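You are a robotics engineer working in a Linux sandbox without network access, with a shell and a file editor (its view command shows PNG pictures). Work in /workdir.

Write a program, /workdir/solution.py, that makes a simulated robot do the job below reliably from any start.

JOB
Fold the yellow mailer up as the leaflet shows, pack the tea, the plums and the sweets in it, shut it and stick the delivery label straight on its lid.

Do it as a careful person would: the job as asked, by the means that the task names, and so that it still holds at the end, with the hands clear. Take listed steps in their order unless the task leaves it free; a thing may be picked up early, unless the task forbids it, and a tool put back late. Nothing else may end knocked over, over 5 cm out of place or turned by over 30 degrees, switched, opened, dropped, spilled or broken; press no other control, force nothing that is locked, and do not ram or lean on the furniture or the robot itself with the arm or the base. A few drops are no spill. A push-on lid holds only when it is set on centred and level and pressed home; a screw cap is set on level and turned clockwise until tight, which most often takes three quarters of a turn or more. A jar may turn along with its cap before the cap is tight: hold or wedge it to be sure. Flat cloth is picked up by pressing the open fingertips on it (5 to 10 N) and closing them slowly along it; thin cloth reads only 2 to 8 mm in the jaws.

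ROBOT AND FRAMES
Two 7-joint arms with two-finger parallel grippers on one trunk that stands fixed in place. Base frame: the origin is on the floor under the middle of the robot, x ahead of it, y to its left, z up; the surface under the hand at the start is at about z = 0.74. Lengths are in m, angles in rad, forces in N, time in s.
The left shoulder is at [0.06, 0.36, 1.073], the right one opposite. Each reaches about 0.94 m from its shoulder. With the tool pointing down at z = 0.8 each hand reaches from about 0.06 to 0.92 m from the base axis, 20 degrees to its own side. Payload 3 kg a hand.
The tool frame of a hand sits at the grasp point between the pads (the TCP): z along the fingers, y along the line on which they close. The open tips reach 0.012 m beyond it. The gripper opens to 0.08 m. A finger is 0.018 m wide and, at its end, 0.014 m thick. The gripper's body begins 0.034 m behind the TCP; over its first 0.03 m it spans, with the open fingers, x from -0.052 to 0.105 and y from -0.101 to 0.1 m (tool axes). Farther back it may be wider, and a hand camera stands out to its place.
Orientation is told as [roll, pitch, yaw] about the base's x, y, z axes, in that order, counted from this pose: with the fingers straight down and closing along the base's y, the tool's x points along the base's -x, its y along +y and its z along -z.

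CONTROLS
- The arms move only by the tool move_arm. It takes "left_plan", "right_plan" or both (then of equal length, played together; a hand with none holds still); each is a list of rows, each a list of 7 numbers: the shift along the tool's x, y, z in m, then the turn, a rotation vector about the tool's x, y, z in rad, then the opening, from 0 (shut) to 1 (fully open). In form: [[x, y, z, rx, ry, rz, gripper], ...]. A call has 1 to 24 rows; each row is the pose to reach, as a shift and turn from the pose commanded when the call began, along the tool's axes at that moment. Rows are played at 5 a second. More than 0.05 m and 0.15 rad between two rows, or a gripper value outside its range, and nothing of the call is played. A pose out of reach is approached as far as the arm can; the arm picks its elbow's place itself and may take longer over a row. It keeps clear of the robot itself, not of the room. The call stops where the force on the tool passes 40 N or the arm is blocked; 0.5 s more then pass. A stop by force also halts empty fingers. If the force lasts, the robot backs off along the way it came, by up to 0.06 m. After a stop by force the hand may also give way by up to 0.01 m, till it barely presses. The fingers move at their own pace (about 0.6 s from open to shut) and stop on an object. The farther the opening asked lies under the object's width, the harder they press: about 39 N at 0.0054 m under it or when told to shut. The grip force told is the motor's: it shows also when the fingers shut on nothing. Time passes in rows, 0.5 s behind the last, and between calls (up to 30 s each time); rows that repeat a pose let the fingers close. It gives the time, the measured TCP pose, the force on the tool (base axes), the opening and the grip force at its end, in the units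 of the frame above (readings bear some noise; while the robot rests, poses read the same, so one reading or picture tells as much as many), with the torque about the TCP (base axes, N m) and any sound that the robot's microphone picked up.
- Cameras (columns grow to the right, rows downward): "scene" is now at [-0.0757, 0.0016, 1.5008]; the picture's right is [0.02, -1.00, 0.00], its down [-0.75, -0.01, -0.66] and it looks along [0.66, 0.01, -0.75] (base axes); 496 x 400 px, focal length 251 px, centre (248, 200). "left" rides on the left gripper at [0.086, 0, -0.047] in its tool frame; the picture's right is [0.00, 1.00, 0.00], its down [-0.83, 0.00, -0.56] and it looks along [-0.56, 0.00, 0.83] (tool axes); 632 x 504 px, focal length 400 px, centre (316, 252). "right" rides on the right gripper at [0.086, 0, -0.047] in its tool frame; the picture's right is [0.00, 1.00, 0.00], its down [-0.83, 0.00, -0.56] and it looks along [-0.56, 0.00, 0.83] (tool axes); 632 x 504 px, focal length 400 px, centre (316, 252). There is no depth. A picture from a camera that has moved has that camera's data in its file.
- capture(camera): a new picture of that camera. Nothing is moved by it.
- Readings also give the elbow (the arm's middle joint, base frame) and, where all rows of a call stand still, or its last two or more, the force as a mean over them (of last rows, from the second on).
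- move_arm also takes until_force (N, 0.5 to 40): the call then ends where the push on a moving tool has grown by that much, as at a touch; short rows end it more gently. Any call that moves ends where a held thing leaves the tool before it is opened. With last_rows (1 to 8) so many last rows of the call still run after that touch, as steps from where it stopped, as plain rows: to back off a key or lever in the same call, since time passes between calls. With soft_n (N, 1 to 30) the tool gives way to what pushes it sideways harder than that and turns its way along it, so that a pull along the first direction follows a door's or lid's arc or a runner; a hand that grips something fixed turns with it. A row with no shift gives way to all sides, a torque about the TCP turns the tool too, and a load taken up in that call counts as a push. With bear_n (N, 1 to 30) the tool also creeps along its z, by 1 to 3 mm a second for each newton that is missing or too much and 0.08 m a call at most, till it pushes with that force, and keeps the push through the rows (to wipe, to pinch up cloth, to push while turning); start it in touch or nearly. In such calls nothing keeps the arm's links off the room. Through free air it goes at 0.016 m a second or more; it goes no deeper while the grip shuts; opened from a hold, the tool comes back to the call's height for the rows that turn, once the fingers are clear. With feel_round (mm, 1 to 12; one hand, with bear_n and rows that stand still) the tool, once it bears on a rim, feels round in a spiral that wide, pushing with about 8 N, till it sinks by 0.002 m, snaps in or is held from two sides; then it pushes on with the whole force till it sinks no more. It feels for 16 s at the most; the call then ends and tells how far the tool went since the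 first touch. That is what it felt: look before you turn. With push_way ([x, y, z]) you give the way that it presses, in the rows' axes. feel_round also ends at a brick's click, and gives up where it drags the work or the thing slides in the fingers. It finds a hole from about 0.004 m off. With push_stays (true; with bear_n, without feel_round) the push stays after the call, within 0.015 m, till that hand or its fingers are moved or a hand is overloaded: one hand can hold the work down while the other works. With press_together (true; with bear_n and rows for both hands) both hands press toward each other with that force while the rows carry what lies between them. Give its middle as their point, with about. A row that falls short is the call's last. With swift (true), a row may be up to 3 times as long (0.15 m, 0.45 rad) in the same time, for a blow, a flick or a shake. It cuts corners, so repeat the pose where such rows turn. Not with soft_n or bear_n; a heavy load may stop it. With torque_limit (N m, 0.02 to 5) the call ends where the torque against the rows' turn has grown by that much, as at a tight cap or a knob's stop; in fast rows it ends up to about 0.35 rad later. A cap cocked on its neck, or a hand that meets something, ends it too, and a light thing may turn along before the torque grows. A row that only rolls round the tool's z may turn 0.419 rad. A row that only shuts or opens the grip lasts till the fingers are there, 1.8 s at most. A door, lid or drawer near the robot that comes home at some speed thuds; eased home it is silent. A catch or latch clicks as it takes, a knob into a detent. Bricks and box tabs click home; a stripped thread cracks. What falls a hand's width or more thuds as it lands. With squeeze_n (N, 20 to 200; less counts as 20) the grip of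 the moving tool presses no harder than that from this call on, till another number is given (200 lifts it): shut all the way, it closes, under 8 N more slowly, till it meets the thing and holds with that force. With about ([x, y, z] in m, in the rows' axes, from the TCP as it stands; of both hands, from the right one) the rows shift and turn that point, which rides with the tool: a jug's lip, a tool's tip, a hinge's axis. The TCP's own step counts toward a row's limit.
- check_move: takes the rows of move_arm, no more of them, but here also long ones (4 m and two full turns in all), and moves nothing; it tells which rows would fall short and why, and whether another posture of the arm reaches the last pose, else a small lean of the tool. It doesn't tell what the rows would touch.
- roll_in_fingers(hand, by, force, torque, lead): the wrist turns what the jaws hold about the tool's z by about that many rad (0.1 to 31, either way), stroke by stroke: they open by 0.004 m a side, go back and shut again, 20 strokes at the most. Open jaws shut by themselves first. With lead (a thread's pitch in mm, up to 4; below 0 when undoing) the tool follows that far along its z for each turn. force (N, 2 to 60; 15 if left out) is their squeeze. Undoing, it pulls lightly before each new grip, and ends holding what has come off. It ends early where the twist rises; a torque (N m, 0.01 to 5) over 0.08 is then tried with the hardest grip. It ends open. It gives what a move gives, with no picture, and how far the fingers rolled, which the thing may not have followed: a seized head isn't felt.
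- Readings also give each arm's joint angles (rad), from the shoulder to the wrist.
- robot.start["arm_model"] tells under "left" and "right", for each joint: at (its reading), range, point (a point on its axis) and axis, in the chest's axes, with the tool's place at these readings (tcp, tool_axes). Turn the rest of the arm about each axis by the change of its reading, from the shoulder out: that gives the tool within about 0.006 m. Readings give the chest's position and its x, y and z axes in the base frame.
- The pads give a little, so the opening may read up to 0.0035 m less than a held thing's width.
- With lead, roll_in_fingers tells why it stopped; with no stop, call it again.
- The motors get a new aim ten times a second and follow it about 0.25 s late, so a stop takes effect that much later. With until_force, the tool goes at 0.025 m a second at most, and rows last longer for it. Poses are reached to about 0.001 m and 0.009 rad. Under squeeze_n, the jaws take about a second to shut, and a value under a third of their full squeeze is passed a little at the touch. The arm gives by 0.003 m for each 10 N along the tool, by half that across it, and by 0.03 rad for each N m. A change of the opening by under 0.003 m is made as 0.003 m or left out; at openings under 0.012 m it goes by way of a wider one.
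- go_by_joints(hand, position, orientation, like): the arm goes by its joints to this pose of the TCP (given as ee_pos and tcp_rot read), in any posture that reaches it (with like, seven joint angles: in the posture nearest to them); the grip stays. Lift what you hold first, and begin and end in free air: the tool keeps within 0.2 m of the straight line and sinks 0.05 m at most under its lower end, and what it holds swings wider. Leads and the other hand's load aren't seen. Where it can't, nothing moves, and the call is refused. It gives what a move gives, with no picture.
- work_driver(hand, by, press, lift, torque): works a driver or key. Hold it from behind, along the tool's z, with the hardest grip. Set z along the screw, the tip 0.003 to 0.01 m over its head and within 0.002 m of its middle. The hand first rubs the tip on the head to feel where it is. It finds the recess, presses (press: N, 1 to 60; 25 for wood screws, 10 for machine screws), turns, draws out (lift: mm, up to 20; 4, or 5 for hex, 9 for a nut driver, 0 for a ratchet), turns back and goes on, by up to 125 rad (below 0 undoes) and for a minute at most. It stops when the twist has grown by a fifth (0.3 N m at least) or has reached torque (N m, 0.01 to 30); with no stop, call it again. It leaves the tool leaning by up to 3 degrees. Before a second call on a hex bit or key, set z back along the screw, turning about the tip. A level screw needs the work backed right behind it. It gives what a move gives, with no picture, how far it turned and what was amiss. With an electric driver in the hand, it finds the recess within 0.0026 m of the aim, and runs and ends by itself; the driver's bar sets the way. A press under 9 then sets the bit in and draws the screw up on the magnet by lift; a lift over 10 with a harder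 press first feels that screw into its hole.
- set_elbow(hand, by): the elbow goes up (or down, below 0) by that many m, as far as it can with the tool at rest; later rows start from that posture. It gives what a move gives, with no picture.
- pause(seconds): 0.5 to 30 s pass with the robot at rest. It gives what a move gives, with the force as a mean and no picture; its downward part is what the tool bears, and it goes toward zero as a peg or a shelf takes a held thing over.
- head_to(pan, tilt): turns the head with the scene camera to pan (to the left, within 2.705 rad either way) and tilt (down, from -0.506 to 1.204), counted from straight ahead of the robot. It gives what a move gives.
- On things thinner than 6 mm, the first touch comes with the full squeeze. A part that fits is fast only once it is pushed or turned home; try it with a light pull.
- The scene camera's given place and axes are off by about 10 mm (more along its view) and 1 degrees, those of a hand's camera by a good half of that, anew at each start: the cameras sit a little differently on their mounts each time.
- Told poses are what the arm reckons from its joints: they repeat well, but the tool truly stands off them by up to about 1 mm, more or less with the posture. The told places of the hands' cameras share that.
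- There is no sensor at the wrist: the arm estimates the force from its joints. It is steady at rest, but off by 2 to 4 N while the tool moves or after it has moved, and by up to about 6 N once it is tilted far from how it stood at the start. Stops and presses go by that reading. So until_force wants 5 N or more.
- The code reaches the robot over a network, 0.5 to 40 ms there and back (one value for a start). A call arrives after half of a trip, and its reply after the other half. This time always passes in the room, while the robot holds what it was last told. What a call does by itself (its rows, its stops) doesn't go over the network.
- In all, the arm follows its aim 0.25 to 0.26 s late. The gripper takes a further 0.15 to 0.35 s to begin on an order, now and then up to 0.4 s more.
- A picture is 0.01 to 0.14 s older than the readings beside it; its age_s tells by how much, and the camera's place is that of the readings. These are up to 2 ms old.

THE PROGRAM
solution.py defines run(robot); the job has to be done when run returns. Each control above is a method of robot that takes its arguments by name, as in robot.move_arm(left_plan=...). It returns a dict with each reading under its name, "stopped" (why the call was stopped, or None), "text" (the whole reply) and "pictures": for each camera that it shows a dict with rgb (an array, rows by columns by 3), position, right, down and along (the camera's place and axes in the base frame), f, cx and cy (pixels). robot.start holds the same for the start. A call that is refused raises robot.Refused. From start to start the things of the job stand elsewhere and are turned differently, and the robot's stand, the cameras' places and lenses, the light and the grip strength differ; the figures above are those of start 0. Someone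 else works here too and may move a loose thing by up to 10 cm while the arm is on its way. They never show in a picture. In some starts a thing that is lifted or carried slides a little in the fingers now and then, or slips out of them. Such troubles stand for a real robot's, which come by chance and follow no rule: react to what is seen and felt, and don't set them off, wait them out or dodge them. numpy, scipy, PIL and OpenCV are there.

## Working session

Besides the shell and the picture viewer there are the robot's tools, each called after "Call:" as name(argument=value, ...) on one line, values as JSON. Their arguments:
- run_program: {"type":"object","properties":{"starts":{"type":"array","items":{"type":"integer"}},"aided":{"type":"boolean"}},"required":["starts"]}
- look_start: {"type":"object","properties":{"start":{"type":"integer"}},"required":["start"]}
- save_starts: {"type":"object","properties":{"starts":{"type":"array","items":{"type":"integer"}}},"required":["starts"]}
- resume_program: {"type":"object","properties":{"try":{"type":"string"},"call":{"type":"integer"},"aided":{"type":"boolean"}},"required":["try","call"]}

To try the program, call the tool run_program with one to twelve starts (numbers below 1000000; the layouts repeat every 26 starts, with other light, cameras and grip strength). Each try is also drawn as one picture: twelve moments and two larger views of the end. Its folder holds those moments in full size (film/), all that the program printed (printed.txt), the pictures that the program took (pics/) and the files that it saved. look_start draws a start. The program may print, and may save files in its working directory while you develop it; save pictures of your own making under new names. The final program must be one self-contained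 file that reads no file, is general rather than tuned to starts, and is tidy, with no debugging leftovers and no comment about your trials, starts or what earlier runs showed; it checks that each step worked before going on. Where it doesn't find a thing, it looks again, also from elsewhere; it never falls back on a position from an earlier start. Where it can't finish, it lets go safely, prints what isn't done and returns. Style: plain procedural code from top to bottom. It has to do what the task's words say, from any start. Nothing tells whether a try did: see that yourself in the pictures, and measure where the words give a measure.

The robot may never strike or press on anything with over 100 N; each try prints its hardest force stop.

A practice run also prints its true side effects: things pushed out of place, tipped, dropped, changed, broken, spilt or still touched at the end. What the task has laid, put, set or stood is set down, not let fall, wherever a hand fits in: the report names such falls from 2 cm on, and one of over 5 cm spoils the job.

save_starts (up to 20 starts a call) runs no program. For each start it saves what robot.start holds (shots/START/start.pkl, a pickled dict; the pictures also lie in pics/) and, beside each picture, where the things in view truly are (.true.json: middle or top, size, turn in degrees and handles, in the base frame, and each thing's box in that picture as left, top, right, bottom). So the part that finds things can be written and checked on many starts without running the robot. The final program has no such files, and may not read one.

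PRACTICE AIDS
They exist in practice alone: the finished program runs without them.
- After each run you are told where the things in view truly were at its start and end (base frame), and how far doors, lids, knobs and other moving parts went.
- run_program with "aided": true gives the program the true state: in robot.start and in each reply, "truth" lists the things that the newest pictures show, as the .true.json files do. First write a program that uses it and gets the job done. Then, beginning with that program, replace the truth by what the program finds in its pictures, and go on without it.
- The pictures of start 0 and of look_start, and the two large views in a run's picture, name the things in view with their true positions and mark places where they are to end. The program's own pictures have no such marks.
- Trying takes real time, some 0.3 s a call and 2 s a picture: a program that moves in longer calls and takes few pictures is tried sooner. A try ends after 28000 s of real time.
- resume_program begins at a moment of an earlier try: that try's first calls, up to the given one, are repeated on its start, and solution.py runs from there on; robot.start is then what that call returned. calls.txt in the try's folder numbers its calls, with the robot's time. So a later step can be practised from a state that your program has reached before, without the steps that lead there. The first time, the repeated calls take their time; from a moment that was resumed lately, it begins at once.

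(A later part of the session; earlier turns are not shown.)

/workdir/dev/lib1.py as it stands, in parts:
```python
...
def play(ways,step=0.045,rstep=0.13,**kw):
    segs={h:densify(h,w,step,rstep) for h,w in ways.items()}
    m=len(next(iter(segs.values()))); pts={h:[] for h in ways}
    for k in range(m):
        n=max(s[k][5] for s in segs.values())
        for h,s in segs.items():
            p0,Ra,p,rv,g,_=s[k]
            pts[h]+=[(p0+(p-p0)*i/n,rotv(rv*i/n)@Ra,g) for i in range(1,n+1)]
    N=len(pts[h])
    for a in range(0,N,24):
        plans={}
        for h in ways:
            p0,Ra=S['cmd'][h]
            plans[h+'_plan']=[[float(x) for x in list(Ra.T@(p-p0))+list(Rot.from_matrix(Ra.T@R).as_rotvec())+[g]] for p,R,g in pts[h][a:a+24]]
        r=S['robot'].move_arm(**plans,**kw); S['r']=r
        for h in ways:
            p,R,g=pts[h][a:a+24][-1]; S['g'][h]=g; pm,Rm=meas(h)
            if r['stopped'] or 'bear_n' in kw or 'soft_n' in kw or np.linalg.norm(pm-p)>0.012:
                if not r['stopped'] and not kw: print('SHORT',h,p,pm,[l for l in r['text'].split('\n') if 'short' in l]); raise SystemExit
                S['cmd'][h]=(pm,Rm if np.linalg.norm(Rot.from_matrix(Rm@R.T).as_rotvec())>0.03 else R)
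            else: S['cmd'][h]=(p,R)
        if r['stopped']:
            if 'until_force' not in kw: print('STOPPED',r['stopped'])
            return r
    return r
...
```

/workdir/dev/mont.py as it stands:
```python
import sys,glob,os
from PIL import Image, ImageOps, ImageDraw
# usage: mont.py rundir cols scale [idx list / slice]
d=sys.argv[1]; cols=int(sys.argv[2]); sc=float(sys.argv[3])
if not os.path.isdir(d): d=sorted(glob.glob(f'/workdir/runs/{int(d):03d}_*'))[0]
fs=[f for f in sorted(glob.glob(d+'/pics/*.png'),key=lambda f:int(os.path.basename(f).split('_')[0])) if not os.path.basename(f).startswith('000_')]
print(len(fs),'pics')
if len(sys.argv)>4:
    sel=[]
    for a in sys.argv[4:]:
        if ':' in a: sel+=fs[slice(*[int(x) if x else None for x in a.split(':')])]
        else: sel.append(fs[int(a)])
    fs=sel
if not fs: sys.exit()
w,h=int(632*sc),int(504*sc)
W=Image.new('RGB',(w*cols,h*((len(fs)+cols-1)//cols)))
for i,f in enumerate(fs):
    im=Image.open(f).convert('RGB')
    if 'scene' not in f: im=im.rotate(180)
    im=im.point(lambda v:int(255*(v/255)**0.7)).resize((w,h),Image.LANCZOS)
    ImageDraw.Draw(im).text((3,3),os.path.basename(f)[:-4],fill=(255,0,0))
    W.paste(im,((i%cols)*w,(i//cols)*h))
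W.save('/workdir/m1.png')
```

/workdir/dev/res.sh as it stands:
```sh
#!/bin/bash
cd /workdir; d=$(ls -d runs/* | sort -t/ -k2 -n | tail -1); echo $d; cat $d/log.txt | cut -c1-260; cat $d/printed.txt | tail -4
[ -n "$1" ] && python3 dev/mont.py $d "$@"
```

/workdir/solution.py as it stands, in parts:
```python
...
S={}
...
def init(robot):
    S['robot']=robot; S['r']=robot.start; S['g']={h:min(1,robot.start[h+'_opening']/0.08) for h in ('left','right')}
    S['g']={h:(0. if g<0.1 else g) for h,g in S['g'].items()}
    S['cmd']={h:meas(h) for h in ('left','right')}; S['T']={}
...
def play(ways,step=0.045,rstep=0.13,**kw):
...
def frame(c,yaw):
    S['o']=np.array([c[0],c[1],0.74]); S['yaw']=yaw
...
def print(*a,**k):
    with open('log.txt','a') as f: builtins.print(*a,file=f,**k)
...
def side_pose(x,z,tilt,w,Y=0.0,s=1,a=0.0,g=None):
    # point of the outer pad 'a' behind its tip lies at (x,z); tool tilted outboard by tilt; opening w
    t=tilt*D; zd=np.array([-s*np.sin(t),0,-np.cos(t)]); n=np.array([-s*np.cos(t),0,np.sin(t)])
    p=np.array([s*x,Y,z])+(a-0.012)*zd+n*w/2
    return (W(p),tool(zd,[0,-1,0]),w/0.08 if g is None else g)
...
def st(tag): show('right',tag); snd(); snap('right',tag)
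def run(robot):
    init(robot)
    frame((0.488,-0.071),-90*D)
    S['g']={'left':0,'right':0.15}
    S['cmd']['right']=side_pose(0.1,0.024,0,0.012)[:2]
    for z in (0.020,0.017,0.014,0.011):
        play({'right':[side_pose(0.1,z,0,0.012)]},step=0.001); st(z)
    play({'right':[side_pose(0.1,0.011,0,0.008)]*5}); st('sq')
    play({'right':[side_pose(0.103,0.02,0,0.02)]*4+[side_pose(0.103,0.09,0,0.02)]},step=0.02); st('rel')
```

Call:
resume_program(try="020_start7", call=179, aided=true)

```text
start 7: the program ran to its end; ended at 295 s after 12 calls; force stops 0; side effects: order box front is still touched; picture: runs/021_start7/film.png
truly, at the start (base frame, m): yellow mailer middle [0.483, -0.07, 0.741], turned -92.0 degrees; tea middle [0.6, 0.191, 0.752], turned 150.0 degrees; yellow mailer inside top [0.487, -0.07, 0.743], turned -92.0 degrees; plums middle [0.604, 0.305, 0.751], turned 93.0 degrees; sweets middle [0.434, 0.243, 0.749], turned 127.0 degrees; delivery label middle [0.54, -0.504, 0.815], turned -68.0 degrees; yellow mailer right lid wing middle [0.654, -0.186, 0.741], turned to 0.0 degrees (shut 90.0, open 0.0); yellow mailer right back ear middle [0.565, -0.193, 0.741], turned to 0.0 degrees (shut 90.0, open 0.0); yellow mailer lid middle [0.657, -0.076, 0.741], turned to -0.0 degrees (shut 90.0, open 0.0); yellow mailer back wall middle [0.571, -0.073, 0.741], turned to -0.0 degrees (shut 90.0, open 0.0); yellow mailer right outer wall middle [0.478, -0.199, 0.741], turned to -0.0 degrees (shut 90.0, open 0.0); yellow mailer tuck flap middle [0.74, -0.08, 0.741], turned to -0.0 degrees (shut 90.0, open 0.0); yellow mailer right inner wall middle [0.475, -0.266, 0.741], turned to 0.0 degrees (shut 90.0, open 0.0);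 yellow mailer left inner wall middle [0.491, 0.126, 0.741], turned to 0.0 degrees (shut 90.0, open 0.0); yellow mailer left lid wing middle [0.662, 0.033, 0.741], turned to 0.0 degrees (shut 90.0, open 0.0); yellow mailer left wall top middle [0.489, 0.093, 0.741], turned to 0.0 degrees (shut 90.0, open 0.0)
truly, at the end (base frame, m): yellow mailer middle [0.488, -0.07, 0.743], turned -90.0 degrees; tea middle [0.6, 0.191, 0.752], turned 150.0 degrees; yellow mailer inside top [0.492, -0.07, 0.745], turned -90.0 degrees; plums middle [0.604, 0.305, 0.751], turned 93.0 degrees; sweets middle [0.434, 0.243, 0.749], turned 127.0 degrees; delivery label middle [0.54, -0.504, 0.815], turned -68.0 degrees; yellow mailer right inner wall middle [0.488, -0.178, 0.809], turned to 72.2 degrees (shut 90.0, open 0.0); yellow mailer left front ear middle [0.431, 0.051, 0.77], turned to 0.0 degrees (shut 90.0, open 0.0); yellow mailer front wall middle [0.431, -0.07, 0.773], turned to 89.3 degrees (shut 90.0, open 0.0); yellow mailer right wall top middle [0.488, -0.207, 0.796], turned to 37.6 degrees (shut 90.0, open 0.0); yellow mailer right front ear middle [0.455, -0.166, 0.774], turned to 86.1 degrees (shut 90.0, open 0.0); yellow mailer right outer wall middle [0.488, -0.188, 0.769], turned to 50.7 degrees (shut 90.0, open 0.0); yellow mailer left outer wall middle [0.489, 0.059, 0.742], turned to 1.0 degrees (shut 90.0, open 0.0); yellow mailer right back ear middle [0.574, -0.191, 0.745], turned to 0.1 degrees (shut 90.0, open 0.0); yellow mailer left inner wall middle [0.49, 0.126, 0.742], turned to 0.5 degrees (shut 90.0, open 0.0); yellow mailer back wall middle [0.577, -0.071, 0.743], turned to -0.1 degrees (shut 90.0, open 0.0)
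truly, parts that move: yellow mailer right lid wing turns from 90 (shut) to 0 (open) degrees: 0 at the start, 0 to 0 on the way, 0 at the end; yellow mailer right back ear turns from 90 (shut) to 0 (open) degrees: 0 at the start, 0 to 0.1 on the way, 0.1 at the end; yellow mailer lid turns from 90 (shut) to 0 (open) degrees: -0 at the start, -0 to -0 on the way, -0 at the end; yellow mailer back wall turns from 90 (shut) to 0 (open) degrees: -0 at the start, -0.1 to -0 on the way, -0.1 at the end; yellow mailer right outer wall turns from 90 (shut) to 0 (open) degrees: -0 at the start, -0 to 90.5 on the way, 50.7 at the end; yellow mailer tuck flap turns from 90 (shut) to 0 (open) degrees: -0 at the start, -0 to -0 on the way, -0 at the end; yellow mailer right inner wall turns from 90 (shut) to 0 (open) degrees: 0 at the start, 0 to 124.6 on the way, 72.2 at the end; yellow mailer left inner wall turns from 90 (shut) to 0 (open) degrees: 0 at the start, 0 to 0.5 on the way, 0.5 at the end
```

```bash
cd /workdir; dev/res.sh 4 0.5 1: | cut -c1-220
```

```text
runs/021_start7
STOPPED stopped in row 1 (right hand): the held thing left the tool; the commanded pose is now the measured one
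t285.4 0.02 r cmd [ 0.4883 -0.1634  0.7769] meas [ 0.4883 -0.1634  0.7769] F [0.0, 0.1, 0.8] op 0.0121 stopped in row 1 (right hand): the held thing left the tool; the commanded pose is now the measured one []
    [] 2.4
  snap right 0.02 M[0.489, -0.07, 0.742] y-90.0 t0; right inner wall=123.3; right outer wall=90.4; right wall top=51.3; right front ear=90.1; front wall=89.3; left outer wall=0.8
t287.7 0.017 r cmd [ 0.488 -0.165  0.769] meas [ 0.489  -0.1637  0.7733] F [-0.6, 1.2, 10.1] op 0.0117  []
    [] 1.7
  snap right 0.017 M[0.489, -0.07, 0.742] y-90.0 t0; right outer wall=90.4; right inner wall=122.1; right wall top=53.6; right front ear=90.0; front wall=89.3; left outer wall=0.8
t289.0 0.014 r cmd [ 0.488 -0.165  0.766] meas [ 0.4891 -0.1635  0.7727] F [-3.5, 0.2, 17.5] op 0.0121  []
    [] 2.7
  snap right 0.014 M[0.489, -0.07, 0.742] y-90.0 t0; right outer wall=90.0; right inner wall=114.3; right wall top=61.5; right front ear=89.6; front wall=89.2; left outer wall=0.8
t290.8 0.011 r cmd [ 0.488 -0.165  0.763] meas [ 0.489  -0.1635  0.7719] F [-5.0, 0.4, 23.3] op 0.0129  []
    [] 2.9
  snap right 0.011 M[0.489, -0.07, 0.742] y-90.0 t0; right inner wall=105.5; right outer wall=89.6; right wall top=70.3; right front ear=89.5; front wall=89.1; left outer wall=0.8
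t292.4 sq r cmd [ 0.488 -0.167  0.763] meas [ 0.4891 -0.1638  0.7719] F [-4.3, 5.2, 23.6] op 0.0125  []
    [] 12.0
  snap right sq M[0.489, -0.07, 0.742] y-90.0 t0; right outer wall=89.6; right inner wall=105.9; right wall top=69.9; right front ear=89.5; front wall=89.1; left outer wall=0.8
t295.0 rel r cmd [ 0.488 -0.164  0.842] meas [ 0.488  -0.1644  0.842 ] F [-0.8, 0.4, -1.6] op 0.0175  []
    [] 0.1
  snap right rel M[0.488, -0.07, 0.743] y-90.0 t1; right inner wall=72.2; front wall=89.3; right wall top=37.6; right front ear=86.1; right outer wall=50.7; left outer wall=1.0
7 pics
```

View /workdir/m1.png

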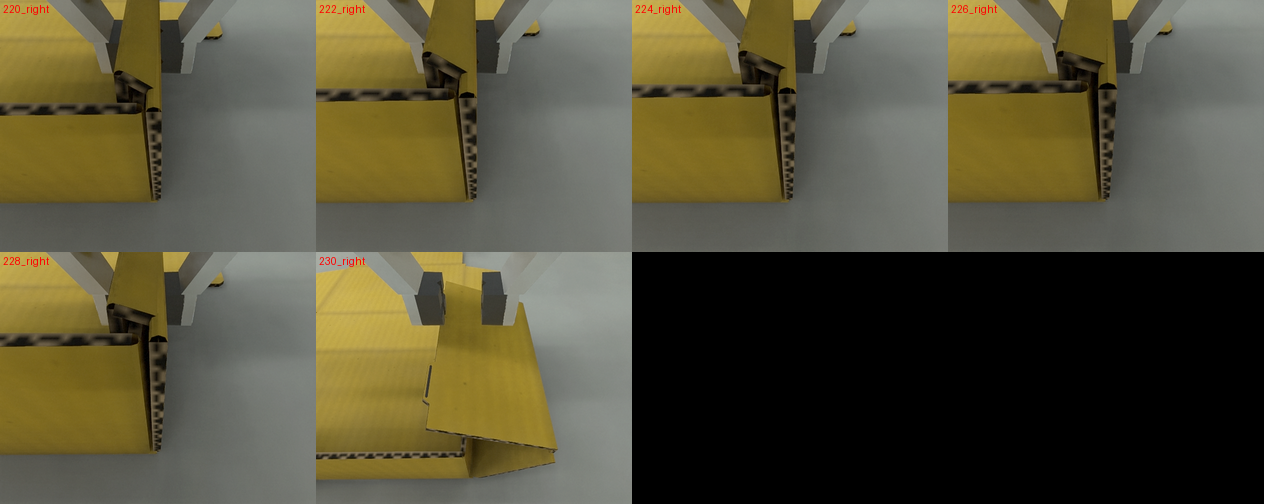

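```bash
cd /workdir; tail -13 runs/021_start7/calls.txt | tr '\n' ';'; python3 - <<'EOF'
s=open('solution.py').read()
i=s.index("def run(robot)")
s=s[:i]+'''def run(robot):
    init(robot)
    frame((0.488,-0.071),-90*D)
    S['g']={'left':0,'right':0.15}
    S['cmd']['right']=side_pose(0.1,0.011,0,0.012)[:2]
    play({'right':[side_pose(0.1,0.011,0,0.012,g=0)]*8},squeeze_n=200); st('sq'); print(list(S['r'].keys()))
    play({'right':[side_pose(0.1,0.007,0,0.012,g=0)]},step=0.001); st('down')
    play({'right':[side_pose(0.1,0.007,0,0.012,g=0.14)]*6}); st('loose')
    play({'right':[side_pose(0.1,0.007,0,0.012,g=0)]*6}); st('sq')
    play({'right':[side_pose(0.103,0.02,0,0.02)]*4+[side_pose(0.103,0.09,0,0.02)]},step=0.02); st('rel')
'''
open('solution.py','w').write(s)
EOF
```

```text
179 284.4 s capture;180 285.4 s move_arm;181 285.4 s capture;182 287.7 s move_arm;183 287.7 s capture;184 289.0 s move_arm;185 289.0 s capture;186 290.8 s move_arm;187 290.8 s capture;188 292.4 s move_arm;189 292.4 s capture;190 295.0 s move_arm;191 295.0 s capture;
```

Call:
resume_program(try="021_start7", call=187, aided=true)

```text
start 7: the program ran to its end; ended at 295 s after 3 calls; force stops 0; side effects: order box front is still touched; order box right side is still touched; order box right inner is still touched; order box right roll is still touched; picture: runs/022_start7/film.png
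truly, at the start (base frame, m): yellow mailer middle [0.483, -0.07, 0.741], turned -92.0 degrees; tea middle [0.6, 0.191, 0.752], turned 150.0 degrees; yellow mailer inside top [0.487, -0.07, 0.743], turned -92.0 degrees; plums middle [0.604, 0.305, 0.751], turned 93.0 degrees; sweets middle [0.434, 0.243, 0.749], turned 127.0 degrees; delivery label middle [0.54, -0.504, 0.815], turned -68.0 degrees; yellow mailer right lid wing middle [0.654, -0.186, 0.741], turned to 0.0 degrees (shut 90.0, open 0.0); yellow mailer right back ear middle [0.565, -0.193, 0.741], turned to 0.0 degrees (shut 90.0, open 0.0); yellow mailer lid middle [0.657, -0.076, 0.741], turned to -0.0 degrees (shut 90.0, open 0.0); yellow mailer back wall middle [0.571, -0.073, 0.741], turned to -0.0 degrees (shut 90.0, open 0.0); yellow mailer right outer wall middle [0.478, -0.199, 0.741], turned to -0.0 degrees (shut 90.0, open 0.0); yellow mailer tuck flap middle [0.74, -0.08, 0.741], turned to -0.0 degrees (shut 90.0, open 0.0); yellow mailer right inner wall middle [0.475, -0.266, 0.741], turned to 0.0 degrees (shut 90.0, open 0.0); yellow mailer left inner wall middle [0.491, 0.126, 0.741], turned to 0.0 degrees (shut 90.0, open 0.0); yellow mailer left lid wing middle [0.662, 0.033, 0.741], turned to 0.0 degrees (shut 90.0, open 0.0); yellow mailer left wall top middle [0.489, 0.093, 0.741], turned to 0.0 degrees (shut 90.0, open 0.0)
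truly, at the end (base frame, m): yellow mailer middle [0.489, -0.07, 0.742], turned -90.0 degrees; tea middle [0.6, 0.191, 0.752], turned 150.0 degrees; yellow mailer inside top [0.493, -0.07, 0.743], turned -90.0 degrees; plums middle [0.604, 0.305, 0.751], turned 93.0 degrees; sweets middle [0.434, 0.243, 0.749], turned 127.0 degrees; delivery label middle [0.54, -0.504, 0.815], turned -68.0 degrees; yellow mailer right outer wall middle [0.488, -0.168, 0.772], turned to 89.9 degrees (shut 90.0, open 0.0); yellow mailer right inner wall middle [0.488, -0.161, 0.775], turned to 109.0 degrees (shut 90.0, open 0.0); yellow mailer right wall top middle [0.488, -0.165, 0.804], turned to 69.5 degrees (shut 90.0, open 0.0); yellow mailer right front ear middle [0.456, -0.165, 0.771], turned to 89.6 degrees (shut 90.0, open 0.0); yellow mailer left front ear middle [0.431, 0.051, 0.771], turned to 0.0 degrees (shut 90.0, open 0.0); yellow mailer front wall middle [0.431, -0.07, 0.772], turned to 89.1 degrees (shut 90.0, open 0.0); yellow mailer right back ear middle [0.575, -0.19, 0.742], turned to 0.1 degrees (shut 90.0, open 0.0); yellow mailer left outer wall middle [0.489, 0.059, 0.742], turned to 0.8 degrees (shut 90.0, open 0.0); yellow mailer back wall middle [0.577, -0.07, 0.742], turned to 0.0 degrees (shut 90.0, open 0.0); yellow mailer left inner wall middle [0.489, 0.126, 0.743], turned to 0.5 degrees (shut 90.0, open 0.0)
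truly, parts that move: yellow mailer right lid wing turns from 90 (shut) to 0 (open) degrees: 0 at the start, 0 to 0 on the way, 0 at the end; yellow mailer right back ear turns from 90 (shut) to 0 (open) degrees: 0 at the start, 0 to 0.1 on the way, 0.1 at the end; yellow mailer lid turns from 90 (shut) to 0 (open) degrees: -0 at the start, -0 to -0 on the way, -0 at the end; yellow mailer back wall turns from 90 (shut) to 0 (open) degrees: -0 at the start, -0 to -0 on the way, 0 at the end; yellow mailer right outer wall turns from 90 (shut) to 0 (open) degrees: -0 at the start, -0 to 90.5 on the way, 89.9 at the end; yellow mailer tuck flap turns from 90 (shut) to 0 (open) degrees: -0 at the start, -0 to -0 on the way, -0 at the end; yellow mailer right inner wall turns from 90 (shut) to 0 (open) degrees: 0 at the start, 0 to 124.6 on the way, 109 at the end; yellow mailer left inner wall turns from 90 (shut) to 0 (open) degrees: 0 at the start, 0 to 0.5 on the way, 0.5 at the end
```

```bash
cd /workdir; dev/res.sh 4 0.5 1: | cut -c1-520
```

```text
runs/022_start7
t293.2 sq r cmd [ 0.488 -0.165  0.763] meas [ 0.4893 -0.1639  0.7719] F [-5.9, -0.7, 24.4] op 0.0117  []
    [] 21.9
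  snap right sq M[0.489, -0.07, 0.742] y-90.0 t0; right outer wall=89.7; right inner wall=106.6; right wall top=69.7; right front ear=89.5; front wall=89.1; left outer wall=0.8
['stopped', 'text', 't', 'left_ee_pos', 'left_tcp_rot', 'left_force', 'left_mean force', 'left_moment', 'left_opening', 'left_grip_force', 'left_joint angles', 'left_elbow', 'right_ee_pos', 'right_tcp_rot', 'right_force', 'right_mean force', 'right_moment', 'r
SHORT right [ 0.488 -0.165  0.759] [ 0.4894 -0.1643  0.7718] []
2 pics
```

```bash
cd /workdir; tail -3 runs/022_start7/calls.txt | tr '\n' ';'; sed -i 's/np.linalg.norm(pm-p)>0.012/np.linalg.norm(pm-p)>0.02/' dev/lib1.py solution.py; python3 - <<'EOF'
s=open('solution.py').read()
i=s.index("def run(robot)")
s=s[:i]+'''def run(robot):
    init(robot)
    frame((0.488,-0.071),-90*D)
    S['g']={'left':0,'right':0}
    S['cmd']['right']=side_pose(0.1,0.007,0,0.012)[:2]
    print(S['r']['left_grip_force'],S['r']['right_grip_force'])
    play({'right':[side_pose(0.1,0.007,0,0.012,g=0)]*6}); st('sq')
    play({'right':[side_pose(0.102,0.007,0,0.012,g=0.17)]*6}); st('loose')
    play({'right':[side_pose(0.1,0.007,0,0.012,g=0)]*8}); st('sq')
    play({'right':[side_pose(0.103,0.02,0,0.02)]*4+[side_pose(0.103,0.09,0,0.02)]},step=0.02); st('rel')
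'''
open('solution.py','w').write(s)
EOF
```

```text
188 293.2 s move_arm;189 293.2 s capture;190 294.7 s move_arm;
```

Call:
resume_program(try="022_start7", call=190, aided=true)

```text
start 7: the program ran to its end; ended at 302 s after 8 calls; force stops 0; side effects: order box front is still touched; picture: runs/023_start7/film.png
truly, at the start (base frame, m): yellow mailer middle [0.483, -0.07, 0.741], turned -92.0 degrees; tea middle [0.6, 0.191, 0.752], turned 150.0 degrees; yellow mailer inside top [0.487, -0.07, 0.743], turned -92.0 degrees; plums middle [0.604, 0.305, 0.751], turned 93.0 degrees; sweets middle [0.434, 0.243, 0.749], turned 127.0 degrees; delivery label middle [0.54, -0.504, 0.815], turned -68.0 degrees; yellow mailer right lid wing middle [0.654, -0.186, 0.741], turned to 0.0 degrees (shut 90.0, open 0.0); yellow mailer right back ear middle [0.565, -0.193, 0.741], turned to 0.0 degrees (shut 90.0, open 0.0); yellow mailer lid middle [0.657, -0.076, 0.741], turned to -0.0 degrees (shut 90.0, open 0.0); yellow mailer back wall middle [0.571, -0.073, 0.741], turned to -0.0 degrees (shut 90.0, open 0.0); yellow mailer right outer wall middle [0.478, -0.199, 0.741], turned to -0.0 degrees (shut 90.0, open 0.0); yellow mailer tuck flap middle [0.74, -0.08, 0.741], turned to -0.0 degrees (shut 90.0, open 0.0); yellow mailer right inner wall middle [0.475, -0.266, 0.741], turned to 0.0 degrees (shut 90.0, open 0.0); yellow mailer left inner wall middle [0.491, 0.126, 0.741], turned to 0.0 degrees (shut 90.0, open 0.0); yellow mailer left lid wing middle [0.662, 0.033, 0.741], turned to 0.0 degrees (shut 90.0, open 0.0); yellow mailer left wall top middle [0.489, 0.093, 0.741], turned to 0.0 degrees (shut 90.0, open 0.0)
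truly, at the end (base frame, m): yellow mailer middle [0.489, -0.071, 0.744], turned -90.0 degrees; tea middle [0.6, 0.191, 0.752], turned 150.0 degrees; yellow mailer inside top [0.493, -0.071, 0.745], turned -90.0 degrees; plums middle [0.604, 0.305, 0.751], turned 93.0 degrees; sweets middle [0.434, 0.243, 0.749], turned 127.0 degrees; delivery label middle [0.54, -0.504, 0.815], turned -68.0 degrees; yellow mailer right inner wall middle [0.488, -0.177, 0.809], turned to 72.3 degrees (shut 90.0, open 0.0); yellow mailer left front ear middle [0.432, 0.051, 0.77], turned to 0.0 degrees (shut 90.0, open 0.0); yellow mailer front wall middle [0.431, -0.07, 0.774], turned to 89.2 degrees (shut 90.0, open 0.0); yellow mailer right wall top middle [0.488, -0.206, 0.797], turned to 39.8 degrees (shut 90.0, open 0.0); yellow mailer right front ear middle [0.455, -0.166, 0.775], turned to 86.1 degrees (shut 90.0, open 0.0); yellow mailer right outer wall middle [0.488, -0.188, 0.77], turned to 50.7 degrees (shut 90.0, open 0.0); yellow mailer left outer wall middle [0.489, 0.058, 0.742], turned to 1.3 degrees (shut 90.0, open 0.0); yellow mailer right back ear middle [0.574, -0.192, 0.746], turned to 0.1 degrees (shut 90.0, open 0.0); yellow mailer left inner wall middle [0.49, 0.125, 0.742], turned to 0.4 degrees (shut 90.0, open 0.0); yellow mailer back wall middle [0.577, -0.071, 0.744], turned to -0.1 degrees (shut 90.0, open 0.0)
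truly, parts that move: yellow mailer right lid wing turns from 90 (shut) to 0 (open) degrees: 0 at the start, 0 to 0 on the way, 0 at the end; yellow mailer right back ear turns from 90 (shut) to 0 (open) degrees: 0 at the start, 0 to 0.1 on the way, 0.1 at the end; yellow mailer lid turns from 90 (shut) to 0 (open) degrees: -0 at the start, -0 to -0 on the way, -0 at the end; yellow mailer back wall turns from 90 (shut) to 0 (open) degrees: -0 at the start, -0.1 to -0 on the way, -0.1 at the end; yellow mailer right outer wall turns from 90 (shut) to 0 (open) degrees: -0 at the start, -0 to 90 on the way, 50.7 at the end; yellow mailer tuck flap turns from 90 (shut) to 0 (open) degrees: -0 at the start, -0 to -0 on the way, -0 at the end; yellow mailer right inner wall turns from 90 (shut) to 0 (open) degrees: 0 at the start, 0 to 109.5 on the way, 72.3 at the end; yellow mailer left inner wall turns from 90 (shut) to 0 (open) degrees: 0 at the start, 0 to 0.5 on the way, 0.4 at the end
```

```bash
cd /workdir; dev/res.sh 4 0.5 | cut -c1-520
```

```text
runs/023_start7
22.2 21.9
t296.4 sq r cmd [ 0.488 -0.165  0.759] meas [ 0.4896 -0.1643  0.7717] F [-6.9, -5.0, 31.5] op 0.0101  []
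    [] 22.1
  snap right sq M[0.489, -0.07, 0.742] y-90.0 t0; right outer wall=90.0; right inner wall=109.3; right wall top=69.3; right front ear=89.6; front wall=88.9; left outer wall=0.8
t298.1 loose r cmd [ 0.488 -0.167  0.759] meas [ 0.4898 -0.1643  0.7716] F [-5.1, 3.1, 32.3] op 0.014  []
    [] 0.0
  snap right loose M[0.489, -0.07, 0.742] y-90.0 t0; right outer wall=89.8; right inner wall=108.9; right wall top=69.9; right front ear=89.5; front wall=88.9; left outer wall=0.8
t300.2 sq r cmd [ 0.488 -0.165  0.759] meas [ 0.4898 -0.1643  0.7717] F [-4.4, -2.0, 34.4] op 0.0097  []
    [] 21.4
  snap right sq M[0.489, -0.07, 0.742] y-90.0 t0; right outer wall=89.9; right inner wall=109.5; right wall top=69.4; right front ear=89.6; front wall=88.9; left outer wall=0.8
t302.4 rel r cmd [ 0.488 -0.164  0.842] meas [ 0.4879 -0.1647  0.8422] F [0.2, 1.6, -2.4] op 0.0199  []
    [] 0.0
  snap right rel M[0.489, -0.071, 0.744] y-90.0 t1; right inner wall=72.3; front wall=89.2; right wall top=39.8; right front ear=86.1; right outer wall=50.7; left outer wall=1.3
4 pics
```

```bash
cd /workdir; python3 - <<'EOF'
s=open('solution.py').read()
i=s.index("def run(robot)")
s=s[:i]+'''def run(robot):
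    init(robot)
    frame((0.488,-0.070),-90*D)
    S['g']={'left':0,'right':0.15}
    S['cmd']['right']=side_pose(0.099,0.024,0,0.012)[:2]
    w=0.018
    play({'right':[side_pose(0.087+w,0.024,0,w)]*4}); st('open')
    play({'right':[side_pose(0.087+w,0.017,0,w)]},step=0.001); st('palm')
    play({'right':[side_pose(0.096+w,0.017,0,w)]},step=0.001); st('out')
    play({'right':[side_pose(0.096+w,0.012,0,w)]},step=0.001); st('down')
    play({'right':[side_pose(0.096+w,0.007,0,w)]},step=0.001); st('down'); print(S['r']['text'][-200:])
    play({'right':[side_pose(0.086+w,0.02,0,w),side_pose(0.086+w,0.09,0,w)]},step=0.01); st('rel')
'''
open('solution.py','w').write(s)
EOF
```

```text
(no output)
```

Call:
resume_program(try="020_start7", call=179, aided=true)

```text
start 7: the program ran to its end; ended at 296 s after 12 calls; force stops 0; side effects: order box front is still touched; picture: runs/024_start7/film.png
truly, at the start (base frame, m): yellow mailer middle [0.483, -0.07, 0.741], turned -92.0 degrees; tea middle [0.6, 0.191, 0.752], turned 150.0 degrees; yellow mailer inside top [0.487, -0.07, 0.743], turned -92.0 degrees; plums middle [0.604, 0.305, 0.751], turned 93.0 degrees; sweets middle [0.434, 0.243, 0.749], turned 127.0 degrees; delivery label middle [0.54, -0.504, 0.815], turned -68.0 degrees; yellow mailer right lid wing middle [0.654, -0.186, 0.741], turned to 0.0 degrees (shut 90.0, open 0.0); yellow mailer right back ear middle [0.565, -0.193, 0.741], turned to 0.0 degrees (shut 90.0, open 0.0); yellow mailer lid middle [0.657, -0.076, 0.741], turned to -0.0 degrees (shut 90.0, open 0.0); yellow mailer back wall middle [0.571, -0.073, 0.741], turned to -0.0 degrees (shut 90.0, open 0.0); yellow mailer right outer wall middle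 [0.478, -0.199, 0.741], turned to -0.0 degrees (shut 90.0, open 0.0); yellow mailer tuck flap middle [0.74, -0.08, 0.741], turned to -0.0 degrees (shut 90.0, open 0.0); yellow mailer right inner wall middle [0.475, -0.266, 0.741], turned to 0.0 degrees (shut 90.0, open 0.0); yellow mailer left inner wall middle [0.491, 0.126, 0.741], turned to 0.0 degrees (shut 90.0, open 0.0); yellow mailer left lid wing middle [0.662, 0.033, 0.741], turned to 0.0 degrees (shut 90.0, open 0.0); yellow mailer left wall top middle [0.489, 0.093, 0.741], turned to 0.0 degrees (shut 90.0, open 0.0)
truly, at the end (base frame, m): yellow mailer middle [0.488, -0.071, 0.742], turned -90.0 degrees; tea middle [0.6, 0.191, 0.752], turned 150.0 degrees; yellow mailer inside top [0.492, -0.071, 0.743], turned -90.0 degrees; plums middle [0.604, 0.305, 0.751], turned 93.0 degrees; sweets middle [0.434, 0.243, 0.749], turned 127.0 degrees; delivery label middle [0.54, -0.504, 0.815], turned -68.0 degrees; yellow mailer right wall top middle [0.487, -0.166, 0.803], turned to 82.8 degrees (shut 90.0, open 0.0); yellow mailer left front ear middle [0.431, 0.05, 0.771], turned to 0.0 degrees (shut 90.0, open 0.0); yellow mailer front wall middle [0.43, -0.07, 0.772], turned to 89.2 degrees (shut 90.0, open 0.0); yellow mailer right inner wall middle [0.487, -0.162, 0.773], turned to 96.5 degrees (shut 90.0, open 0.0); yellow mailer right outer wall middle [0.487, -0.169, 0.772], turned to 89.6 degrees (shut 90.0, open 0.0); yellow mailer right front ear middle [0.455, -0.166, 0.771], turned to 89.5 degrees (shut 90.0, open 0.0); yellow mailer left outer wall middle [0.489, 0.058, 0.742], turned to 0.8 degrees (shut 90.0, open 0.0); yellow mailer right back ear middle [0.574, -0.192, 0.742], turned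 to 0.1 degrees (shut 90.0, open 0.0); yellow mailer left inner wall middle [0.49, 0.125, 0.743], turned to 0.5 degrees (shut 90.0, open 0.0); yellow mailer back wall middle [0.576, -0.072, 0.742], turned to -0.0 degrees (shut 90.0, open 0.0)
truly, parts that move: yellow mailer right lid wing turns from 90 (shut) to 0 (open) degrees: 0 at the start, 0 to 0 on the way, 0 at the end; yellow mailer right back ear turns from 90 (shut) to 0 (open) degrees: 0 at the start, 0 to 0.1 on the way, 0.1 at the end; yellow mailer lid turns from 90 (shut) to 0 (open) degrees: -0 at the start, -0 to -0 on the way, -0 at the end; yellow mailer back wall turns from 90 (shut) to 0 (open) degrees: -0 at the start, -0 to -0 on the way, -0 at the end; yellow mailer right outer wall turns from 90 (shut) to 0 (open) degrees: -0 at the start, -0 to 90.5 on the way, 89.6 at the end; yellow mailer tuck flap turns from 90 (shut) to 0 (open) degrees: -0 at the start, -0 to -0 on the way, -0 at the end; yellow mailer right inner wall turns from 90 (shut) to 0 (open) degrees: 0 at the start, 0 to 124.8 on the way, 96.5 at the end; yellow mailer left inner wall turns from 90 (shut) to 0 (open) degrees: 0 at the start, 0 to 0.5 on the way, 0.5 at the end
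```

```bash
cd /workdir; dev/res.sh 4 0.5 | cut -c1-520
```

```text
runs/024_start7
t285.7 open r cmd [ 0.488 -0.166  0.776] meas [ 0.4883 -0.1664  0.7763] F [-0.4, 3.5, 1.0] op 0.0187  []
    [] 1.3
  snap right open M[0.489, -0.07, 0.741] y-90.0 t0; right outer wall=90.5; right inner wall=124.8; right wall top=49.0; right front ear=90.2; front wall=89.3; left outer wall=0.8
t287.8 palm r cmd [ 0.488 -0.166  0.769] meas [ 0.4889 -0.1667  0.7734] F [-1.7, 3.2, 8.9] op 0.0183  []
    [] 0.7
  snap right palm M[0.489, -0.07, 0.741] y-90.0 t0; right outer wall=90.4; right inner wall=122.8; right wall top=51.9; right front ear=90.0; front wall=89.3; left outer wall=0.8
t290.3 out r cmd [ 0.488 -0.175  0.769] meas [ 0.4886 -0.1717  0.7729] F [-3.7, 10.3, 8.6] op 0.0191  []
    [] 2.2
  snap right out M[0.489, -0.072, 0.741] y-90.0 t0; right outer wall=90.5; right inner wall=122.5; right wall top=56.2; right front ear=89.9; front wall=89.2; left outer wall=0.8
t292.1 down r cmd [ 0.488 -0.175  0.764] meas [ 0.4887 -0.1718  0.7718] F [-4.0, 10.9, 16.4] op 0.0183  []
    [] 1.1
  snap right down M[0.489, -0.072, 0.741] y-90.0 t0; right outer wall=89.9; right inner wall=110.1; right wall top=69.8; right front ear=89.5; front wall=89.1; left outer wall=0.8
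t293.8 down r cmd [ 0.488 -0.175  0.759] meas [ 0.4888 -0.1718  0.7706] F [-6.8, 11.1, 24.3] op 0.0179  [('heard', 'click, click')]
    ['heard: click, click'] 0.2
  snap right down M[0.489, -0.072, 0.742] y-90.0 t0; right outer wall=89.6; right inner wall=97.2; right wall top=83.0; right front ear=89.5; front wall=89.0; left outer wall=0.8
sition: [-0.0005, 0.0001, 1.0731]
chest axes: [[1.0, 0.0, 0.0006], [0.0, 1.0, -0.0002], [-0.0006, 0.0002, 1.0]]
head pan, tilt: [-0.103, 0.911]
heard: click, click
stops so far: 1, the hardest at 64 N
t296.1 rel r cmd [ 0.488 -0.165  0.842] meas [ 0.488  -0.1671  0.8421] F [0.3, 0.4, -3.3] op 0.0179  []
    [] 0.1
  snap right rel M[0.488, -0.071, 0.742] y-90.0 t0; right wall top=82.8; front wall=89.2; right inner wall=96.5; right outer wall=89.6; right front ear=89.5; left outer wall=0.8
7 pics
```

```bash
cd /workdir
python3 - <<'EOF'
s=open('solution.py').read()
i=s.index("def run(robot)")
s=s[:i]+'''def run(robot):
    init(robot)
    frame((0.488,-0.070),-90*D)
    S['g']={'left':0,'right':0.15}
    S['cmd']['right']=side_pose(0.099,0.024,0,0.012)[:2]
    w=0.018
    play({'right':[side_pose(0.084+w,0.027,0,w)]*4})
    play({'left':[(S['cmd']['left'][0],S['cmd']['left'][1],0.6)]*5}); st('open')
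    play({'right':[side_pose(0.087+w,0.017,0,w)]},step=0.001); st('palm')
    play({'right':[side_pose(0.092+w,0.017,0,w)]},step=0.001); st('out')
    play({'right':[side_pose(0.092+w,0.007,0,w)]},step=0.001); st('down')
    for k in range(3):
        S['r']=robot.pause(seconds=4); st('wait')
    play({'right':[side_pose(0.086+w,0.02,0,w),side_pose(0.086+w,0.09,0,w)]},step=0.01); st('rel')
'''
open('solution.py','w').write(s)
EOF
```

```text
(no output)
```

Call:
resume_program(try="020_start7", call=179, aided=true)

```text
start 7: the program ran to its end; ended at 311 s after 17 calls; force stops 0; side effects: order box right side is still touched; order box right inner is still touched; order box front is still touched; picture: runs/025_start7/film.png
truly, at the start (base frame, m): yellow mailer middle [0.483, -0.07, 0.741], turned -92.0 degrees; tea middle [0.6, 0.191, 0.752], turned 150.0 degrees; yellow mailer inside top [0.487, -0.07, 0.743], turned -92.0 degrees; plums middle [0.604, 0.305, 0.751], turned 93.0 degrees; sweets middle [0.434, 0.243, 0.749], turned 127.0 degrees; delivery label middle [0.54, -0.504, 0.815], turned -68.0 degrees; yellow mailer right lid wing middle [0.654, -0.186, 0.741], turned to 0.0 degrees (shut 90.0, open 0.0); yellow mailer right back ear middle [0.565, -0.193, 0.741], turned to 0.0 degrees (shut 90.0, open 0.0); yellow mailer lid middle [0.657, -0.076, 0.741], turned to -0.0 degrees (shut 90.0, open 0.0); yellow mailer back wall middle [0.571, -0.073, 0.741], turned to -0.0 degrees (shut 90.0, open 0.0); yellow mailer right outer wall middle [0.478, -0.199, 0.741], turned to -0.0 degrees (shut 90.0, open 0.0); yellow mailer tuck flap middle [0.74, -0.08, 0.741], turned to -0.0 degrees (shut 90.0, open 0.0);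 yellow mailer right inner wall middle [0.475, -0.266, 0.741], turned to 0.0 degrees (shut 90.0, open 0.0); yellow mailer left inner wall middle [0.491, 0.126, 0.741], turned to 0.0 degrees (shut 90.0, open 0.0); yellow mailer left lid wing middle [0.662, 0.033, 0.741], turned to 0.0 degrees (shut 90.0, open 0.0); yellow mailer left wall top middle [0.489, 0.093, 0.741], turned to 0.0 degrees (shut 90.0, open 0.0)
truly, at the end (base frame, m): yellow mailer middle [0.496, -0.083, 0.773], turned -90.0 degrees; tea middle [0.6, 0.191, 0.752], turned 150.0 degrees; yellow mailer inside top [0.499, -0.083, 0.775], turned -90.0 degrees; plums middle [0.604, 0.305, 0.751], turned 93.0 degrees; sweets middle [0.434, 0.243, 0.749], turned 127.0 degrees; delivery label middle [0.54, -0.504, 0.815], turned -68.0 degrees; yellow mailer right wall top middle [0.486, -0.168, 0.85], turned to 60.5 degrees (shut 90.0, open 0.0); yellow mailer right inner wall middle [0.49, -0.158, 0.823], turned to 96.6 degrees (shut 90.0, open 0.0); yellow mailer right outer wall middle [0.49, -0.176, 0.819], turned to 88.5 degrees (shut 90.0, open 0.0); yellow mailer right front ear middle [0.454, -0.172, 0.815], turned to 89.2 degrees (shut 90.0, open 0.0); yellow mailer left front ear middle [0.432, 0.039, 0.773], turned to 0.0 degrees (shut 90.0, open 0.0); yellow mailer front wall middle [0.43, -0.079, 0.794], turned to 82.4 degrees (shut 90.0, open 0.0); yellow mailer left outer wall middle [0.496, 0.044, 0.754], turned to 2.4 degrees (shut 90.0, open 0.0); yellow mailer right back ear middle [0.58, -0.2, 0.806], turned to 1.3 degrees (shut 90.0, open 0.0); yellow mailer back wall middle [0.583, -0.082, 0.786], turned to -0.9 degrees (shut 90.0, open 0.0); yellow mailer right lid wing middle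 [0.668, -0.189, 0.815], turned to 1.4 degrees (shut 90.0, open 0.0)
truly, parts that move: yellow mailer right lid wing turns from 90 (shut) to 0 (open) degrees: 0 at the start, 0 to 1.4 on the way, 1.4 at the end; yellow mailer right back ear turns from 90 (shut) to 0 (open) degrees: 0 at the start, 0 to 1.9 on the way, 1.3 at the end; yellow mailer lid turns from 90 (shut) to 0 (open) degrees: -0 at the start, -0 to -0 on the way, -0 at the end; yellow mailer back wall turns from 90 (shut) to 0 (open) degrees: -0 at the start, -0.9 to -0 on the way, -0.9 at the end; yellow mailer right outer wall turns from 90 (shut) to 0 (open) degrees: -0 at the start, -0 to 90.5 on the way, 88.5 at the end; yellow mailer tuck flap turns from 90 (shut) to 0 (open) degrees: -0 at the start, -0 to -0 on the way, -0 at the end; yellow mailer right inner wall turns from 90 (shut) to 0 (open) degrees: 0 at the start, 0 to 124.6 on the way, 96.6 at the end; yellow mailer left inner wall turns from 90 (shut) to 0 (open) degrees: 0 at the start, 0 to 2.9 on the way, 2.9 at the end
```

```bash
cd /workdir; dev/res.sh 4 0.5 | cut -c1-220
```

```text
runs/025_start7
t288.0 open r cmd [ 0.488 -0.163  0.779] meas [ 0.4888 -0.1646  0.7789] F [1.5, -0.3, 0.1] op 0.0183  []
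    [] 1.0
  snap right open M[0.488, -0.074, 0.742] y-90.0 t0; right inner wall=121.6; right outer wall=89.8; right wall top=43.4; right front ear=89.5; front wall=87.2; left outer wall=0.6
t290.8 palm r cmd [ 0.488 -0.166  0.769] meas [ 0.4892 -0.1661  0.7739] F [-4.4, -0.1, 12.3] op 0.0187  []
    [] 1.6
  snap right palm M[0.488, -0.076, 0.742] y-90.0 t0; right inner wall=119.7; right outer wall=89.8; right wall top=47.0; right front ear=89.5; front wall=83.9
t292.5 out r cmd [ 0.488 -0.171  0.769] meas [ 0.4896 -0.1697  0.7736] F [-0.6, 6.5, 12.2] op 0.0183  []
    [] 1.1
  snap right out M[0.489, -0.078, 0.745] y-90.0 t2; right inner wall=118.2; right outer wall=89.8; right wall top=50.5; right front ear=89.5; front wall=83.9; right back ear=1.8
t295.2 down r cmd [ 0.488 -0.171  0.759] meas [ 0.4901 -0.1694  0.7707] F [-5.7, 4.0, 28.7] op 0.0203  []
    [] 4.8
  snap right down M[0.489, -0.078, 0.745] y-90.0 t2; right inner wall=87.6; right outer wall=88.9; right wall top=80.6; right front ear=89.3; front wall=83.8; right back ear=1.9
t299.7 wait r cmd [ 0.488 -0.171  0.759] meas [ 0.4906 -0.1697  0.7707] F [-4.4, 3.0, 28.6] op 0.0203  []
    [] 5.1
  snap right wait M[0.489, -0.078, 0.745] y-90.0 t2; right inner wall=87.3; right outer wall=88.9; right wall top=80.8; right front ear=89.3; front wall=83.7; right back ear=1.8
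t304.2 wait r cmd [ 0.488 -0.171  0.759] meas [ 0.4909 -0.1699  0.7709] F [-3.1, 2.3, 28.7] op 0.0203  []
    [] 5.0
  snap right wait M[0.49, -0.079, 0.745] y-90.0 t2; right inner wall=87.0; right outer wall=88.9; right wall top=81.0; right front ear=89.3; front wall=83.6; right back ear=1.8
t308.7 wait r cmd [ 0.488 -0.171  0.759] meas [ 0.4911 -0.1702  0.7709] F [-2.9, 2.0, 27.9] op 0.0203  []
    [] 5.1
  snap right wait M[0.49, -0.079, 0.745] y-90.0 t2; right inner wall=86.7; right outer wall=88.9; right wall top=81.2; right front ear=89.3; front wall=83.6; right back ear=1.8
t311.1 rel r cmd [ 0.488 -0.165  0.842] meas [ 0.4886 -0.1669  0.8416] F [-0.7, 0.5, -3.2] op 0.0183  []
    [] 0.2
  snap right rel M[0.496, -0.083, 0.773] y-90.0 t13; right wall top=60.5; right inner wall=96.6; right outer wall=88.5; right front ear=89.2; front wall=82.4; left outer wall=2.4; right back ear=1.3; back wall=-0.9; left
9 pics
```

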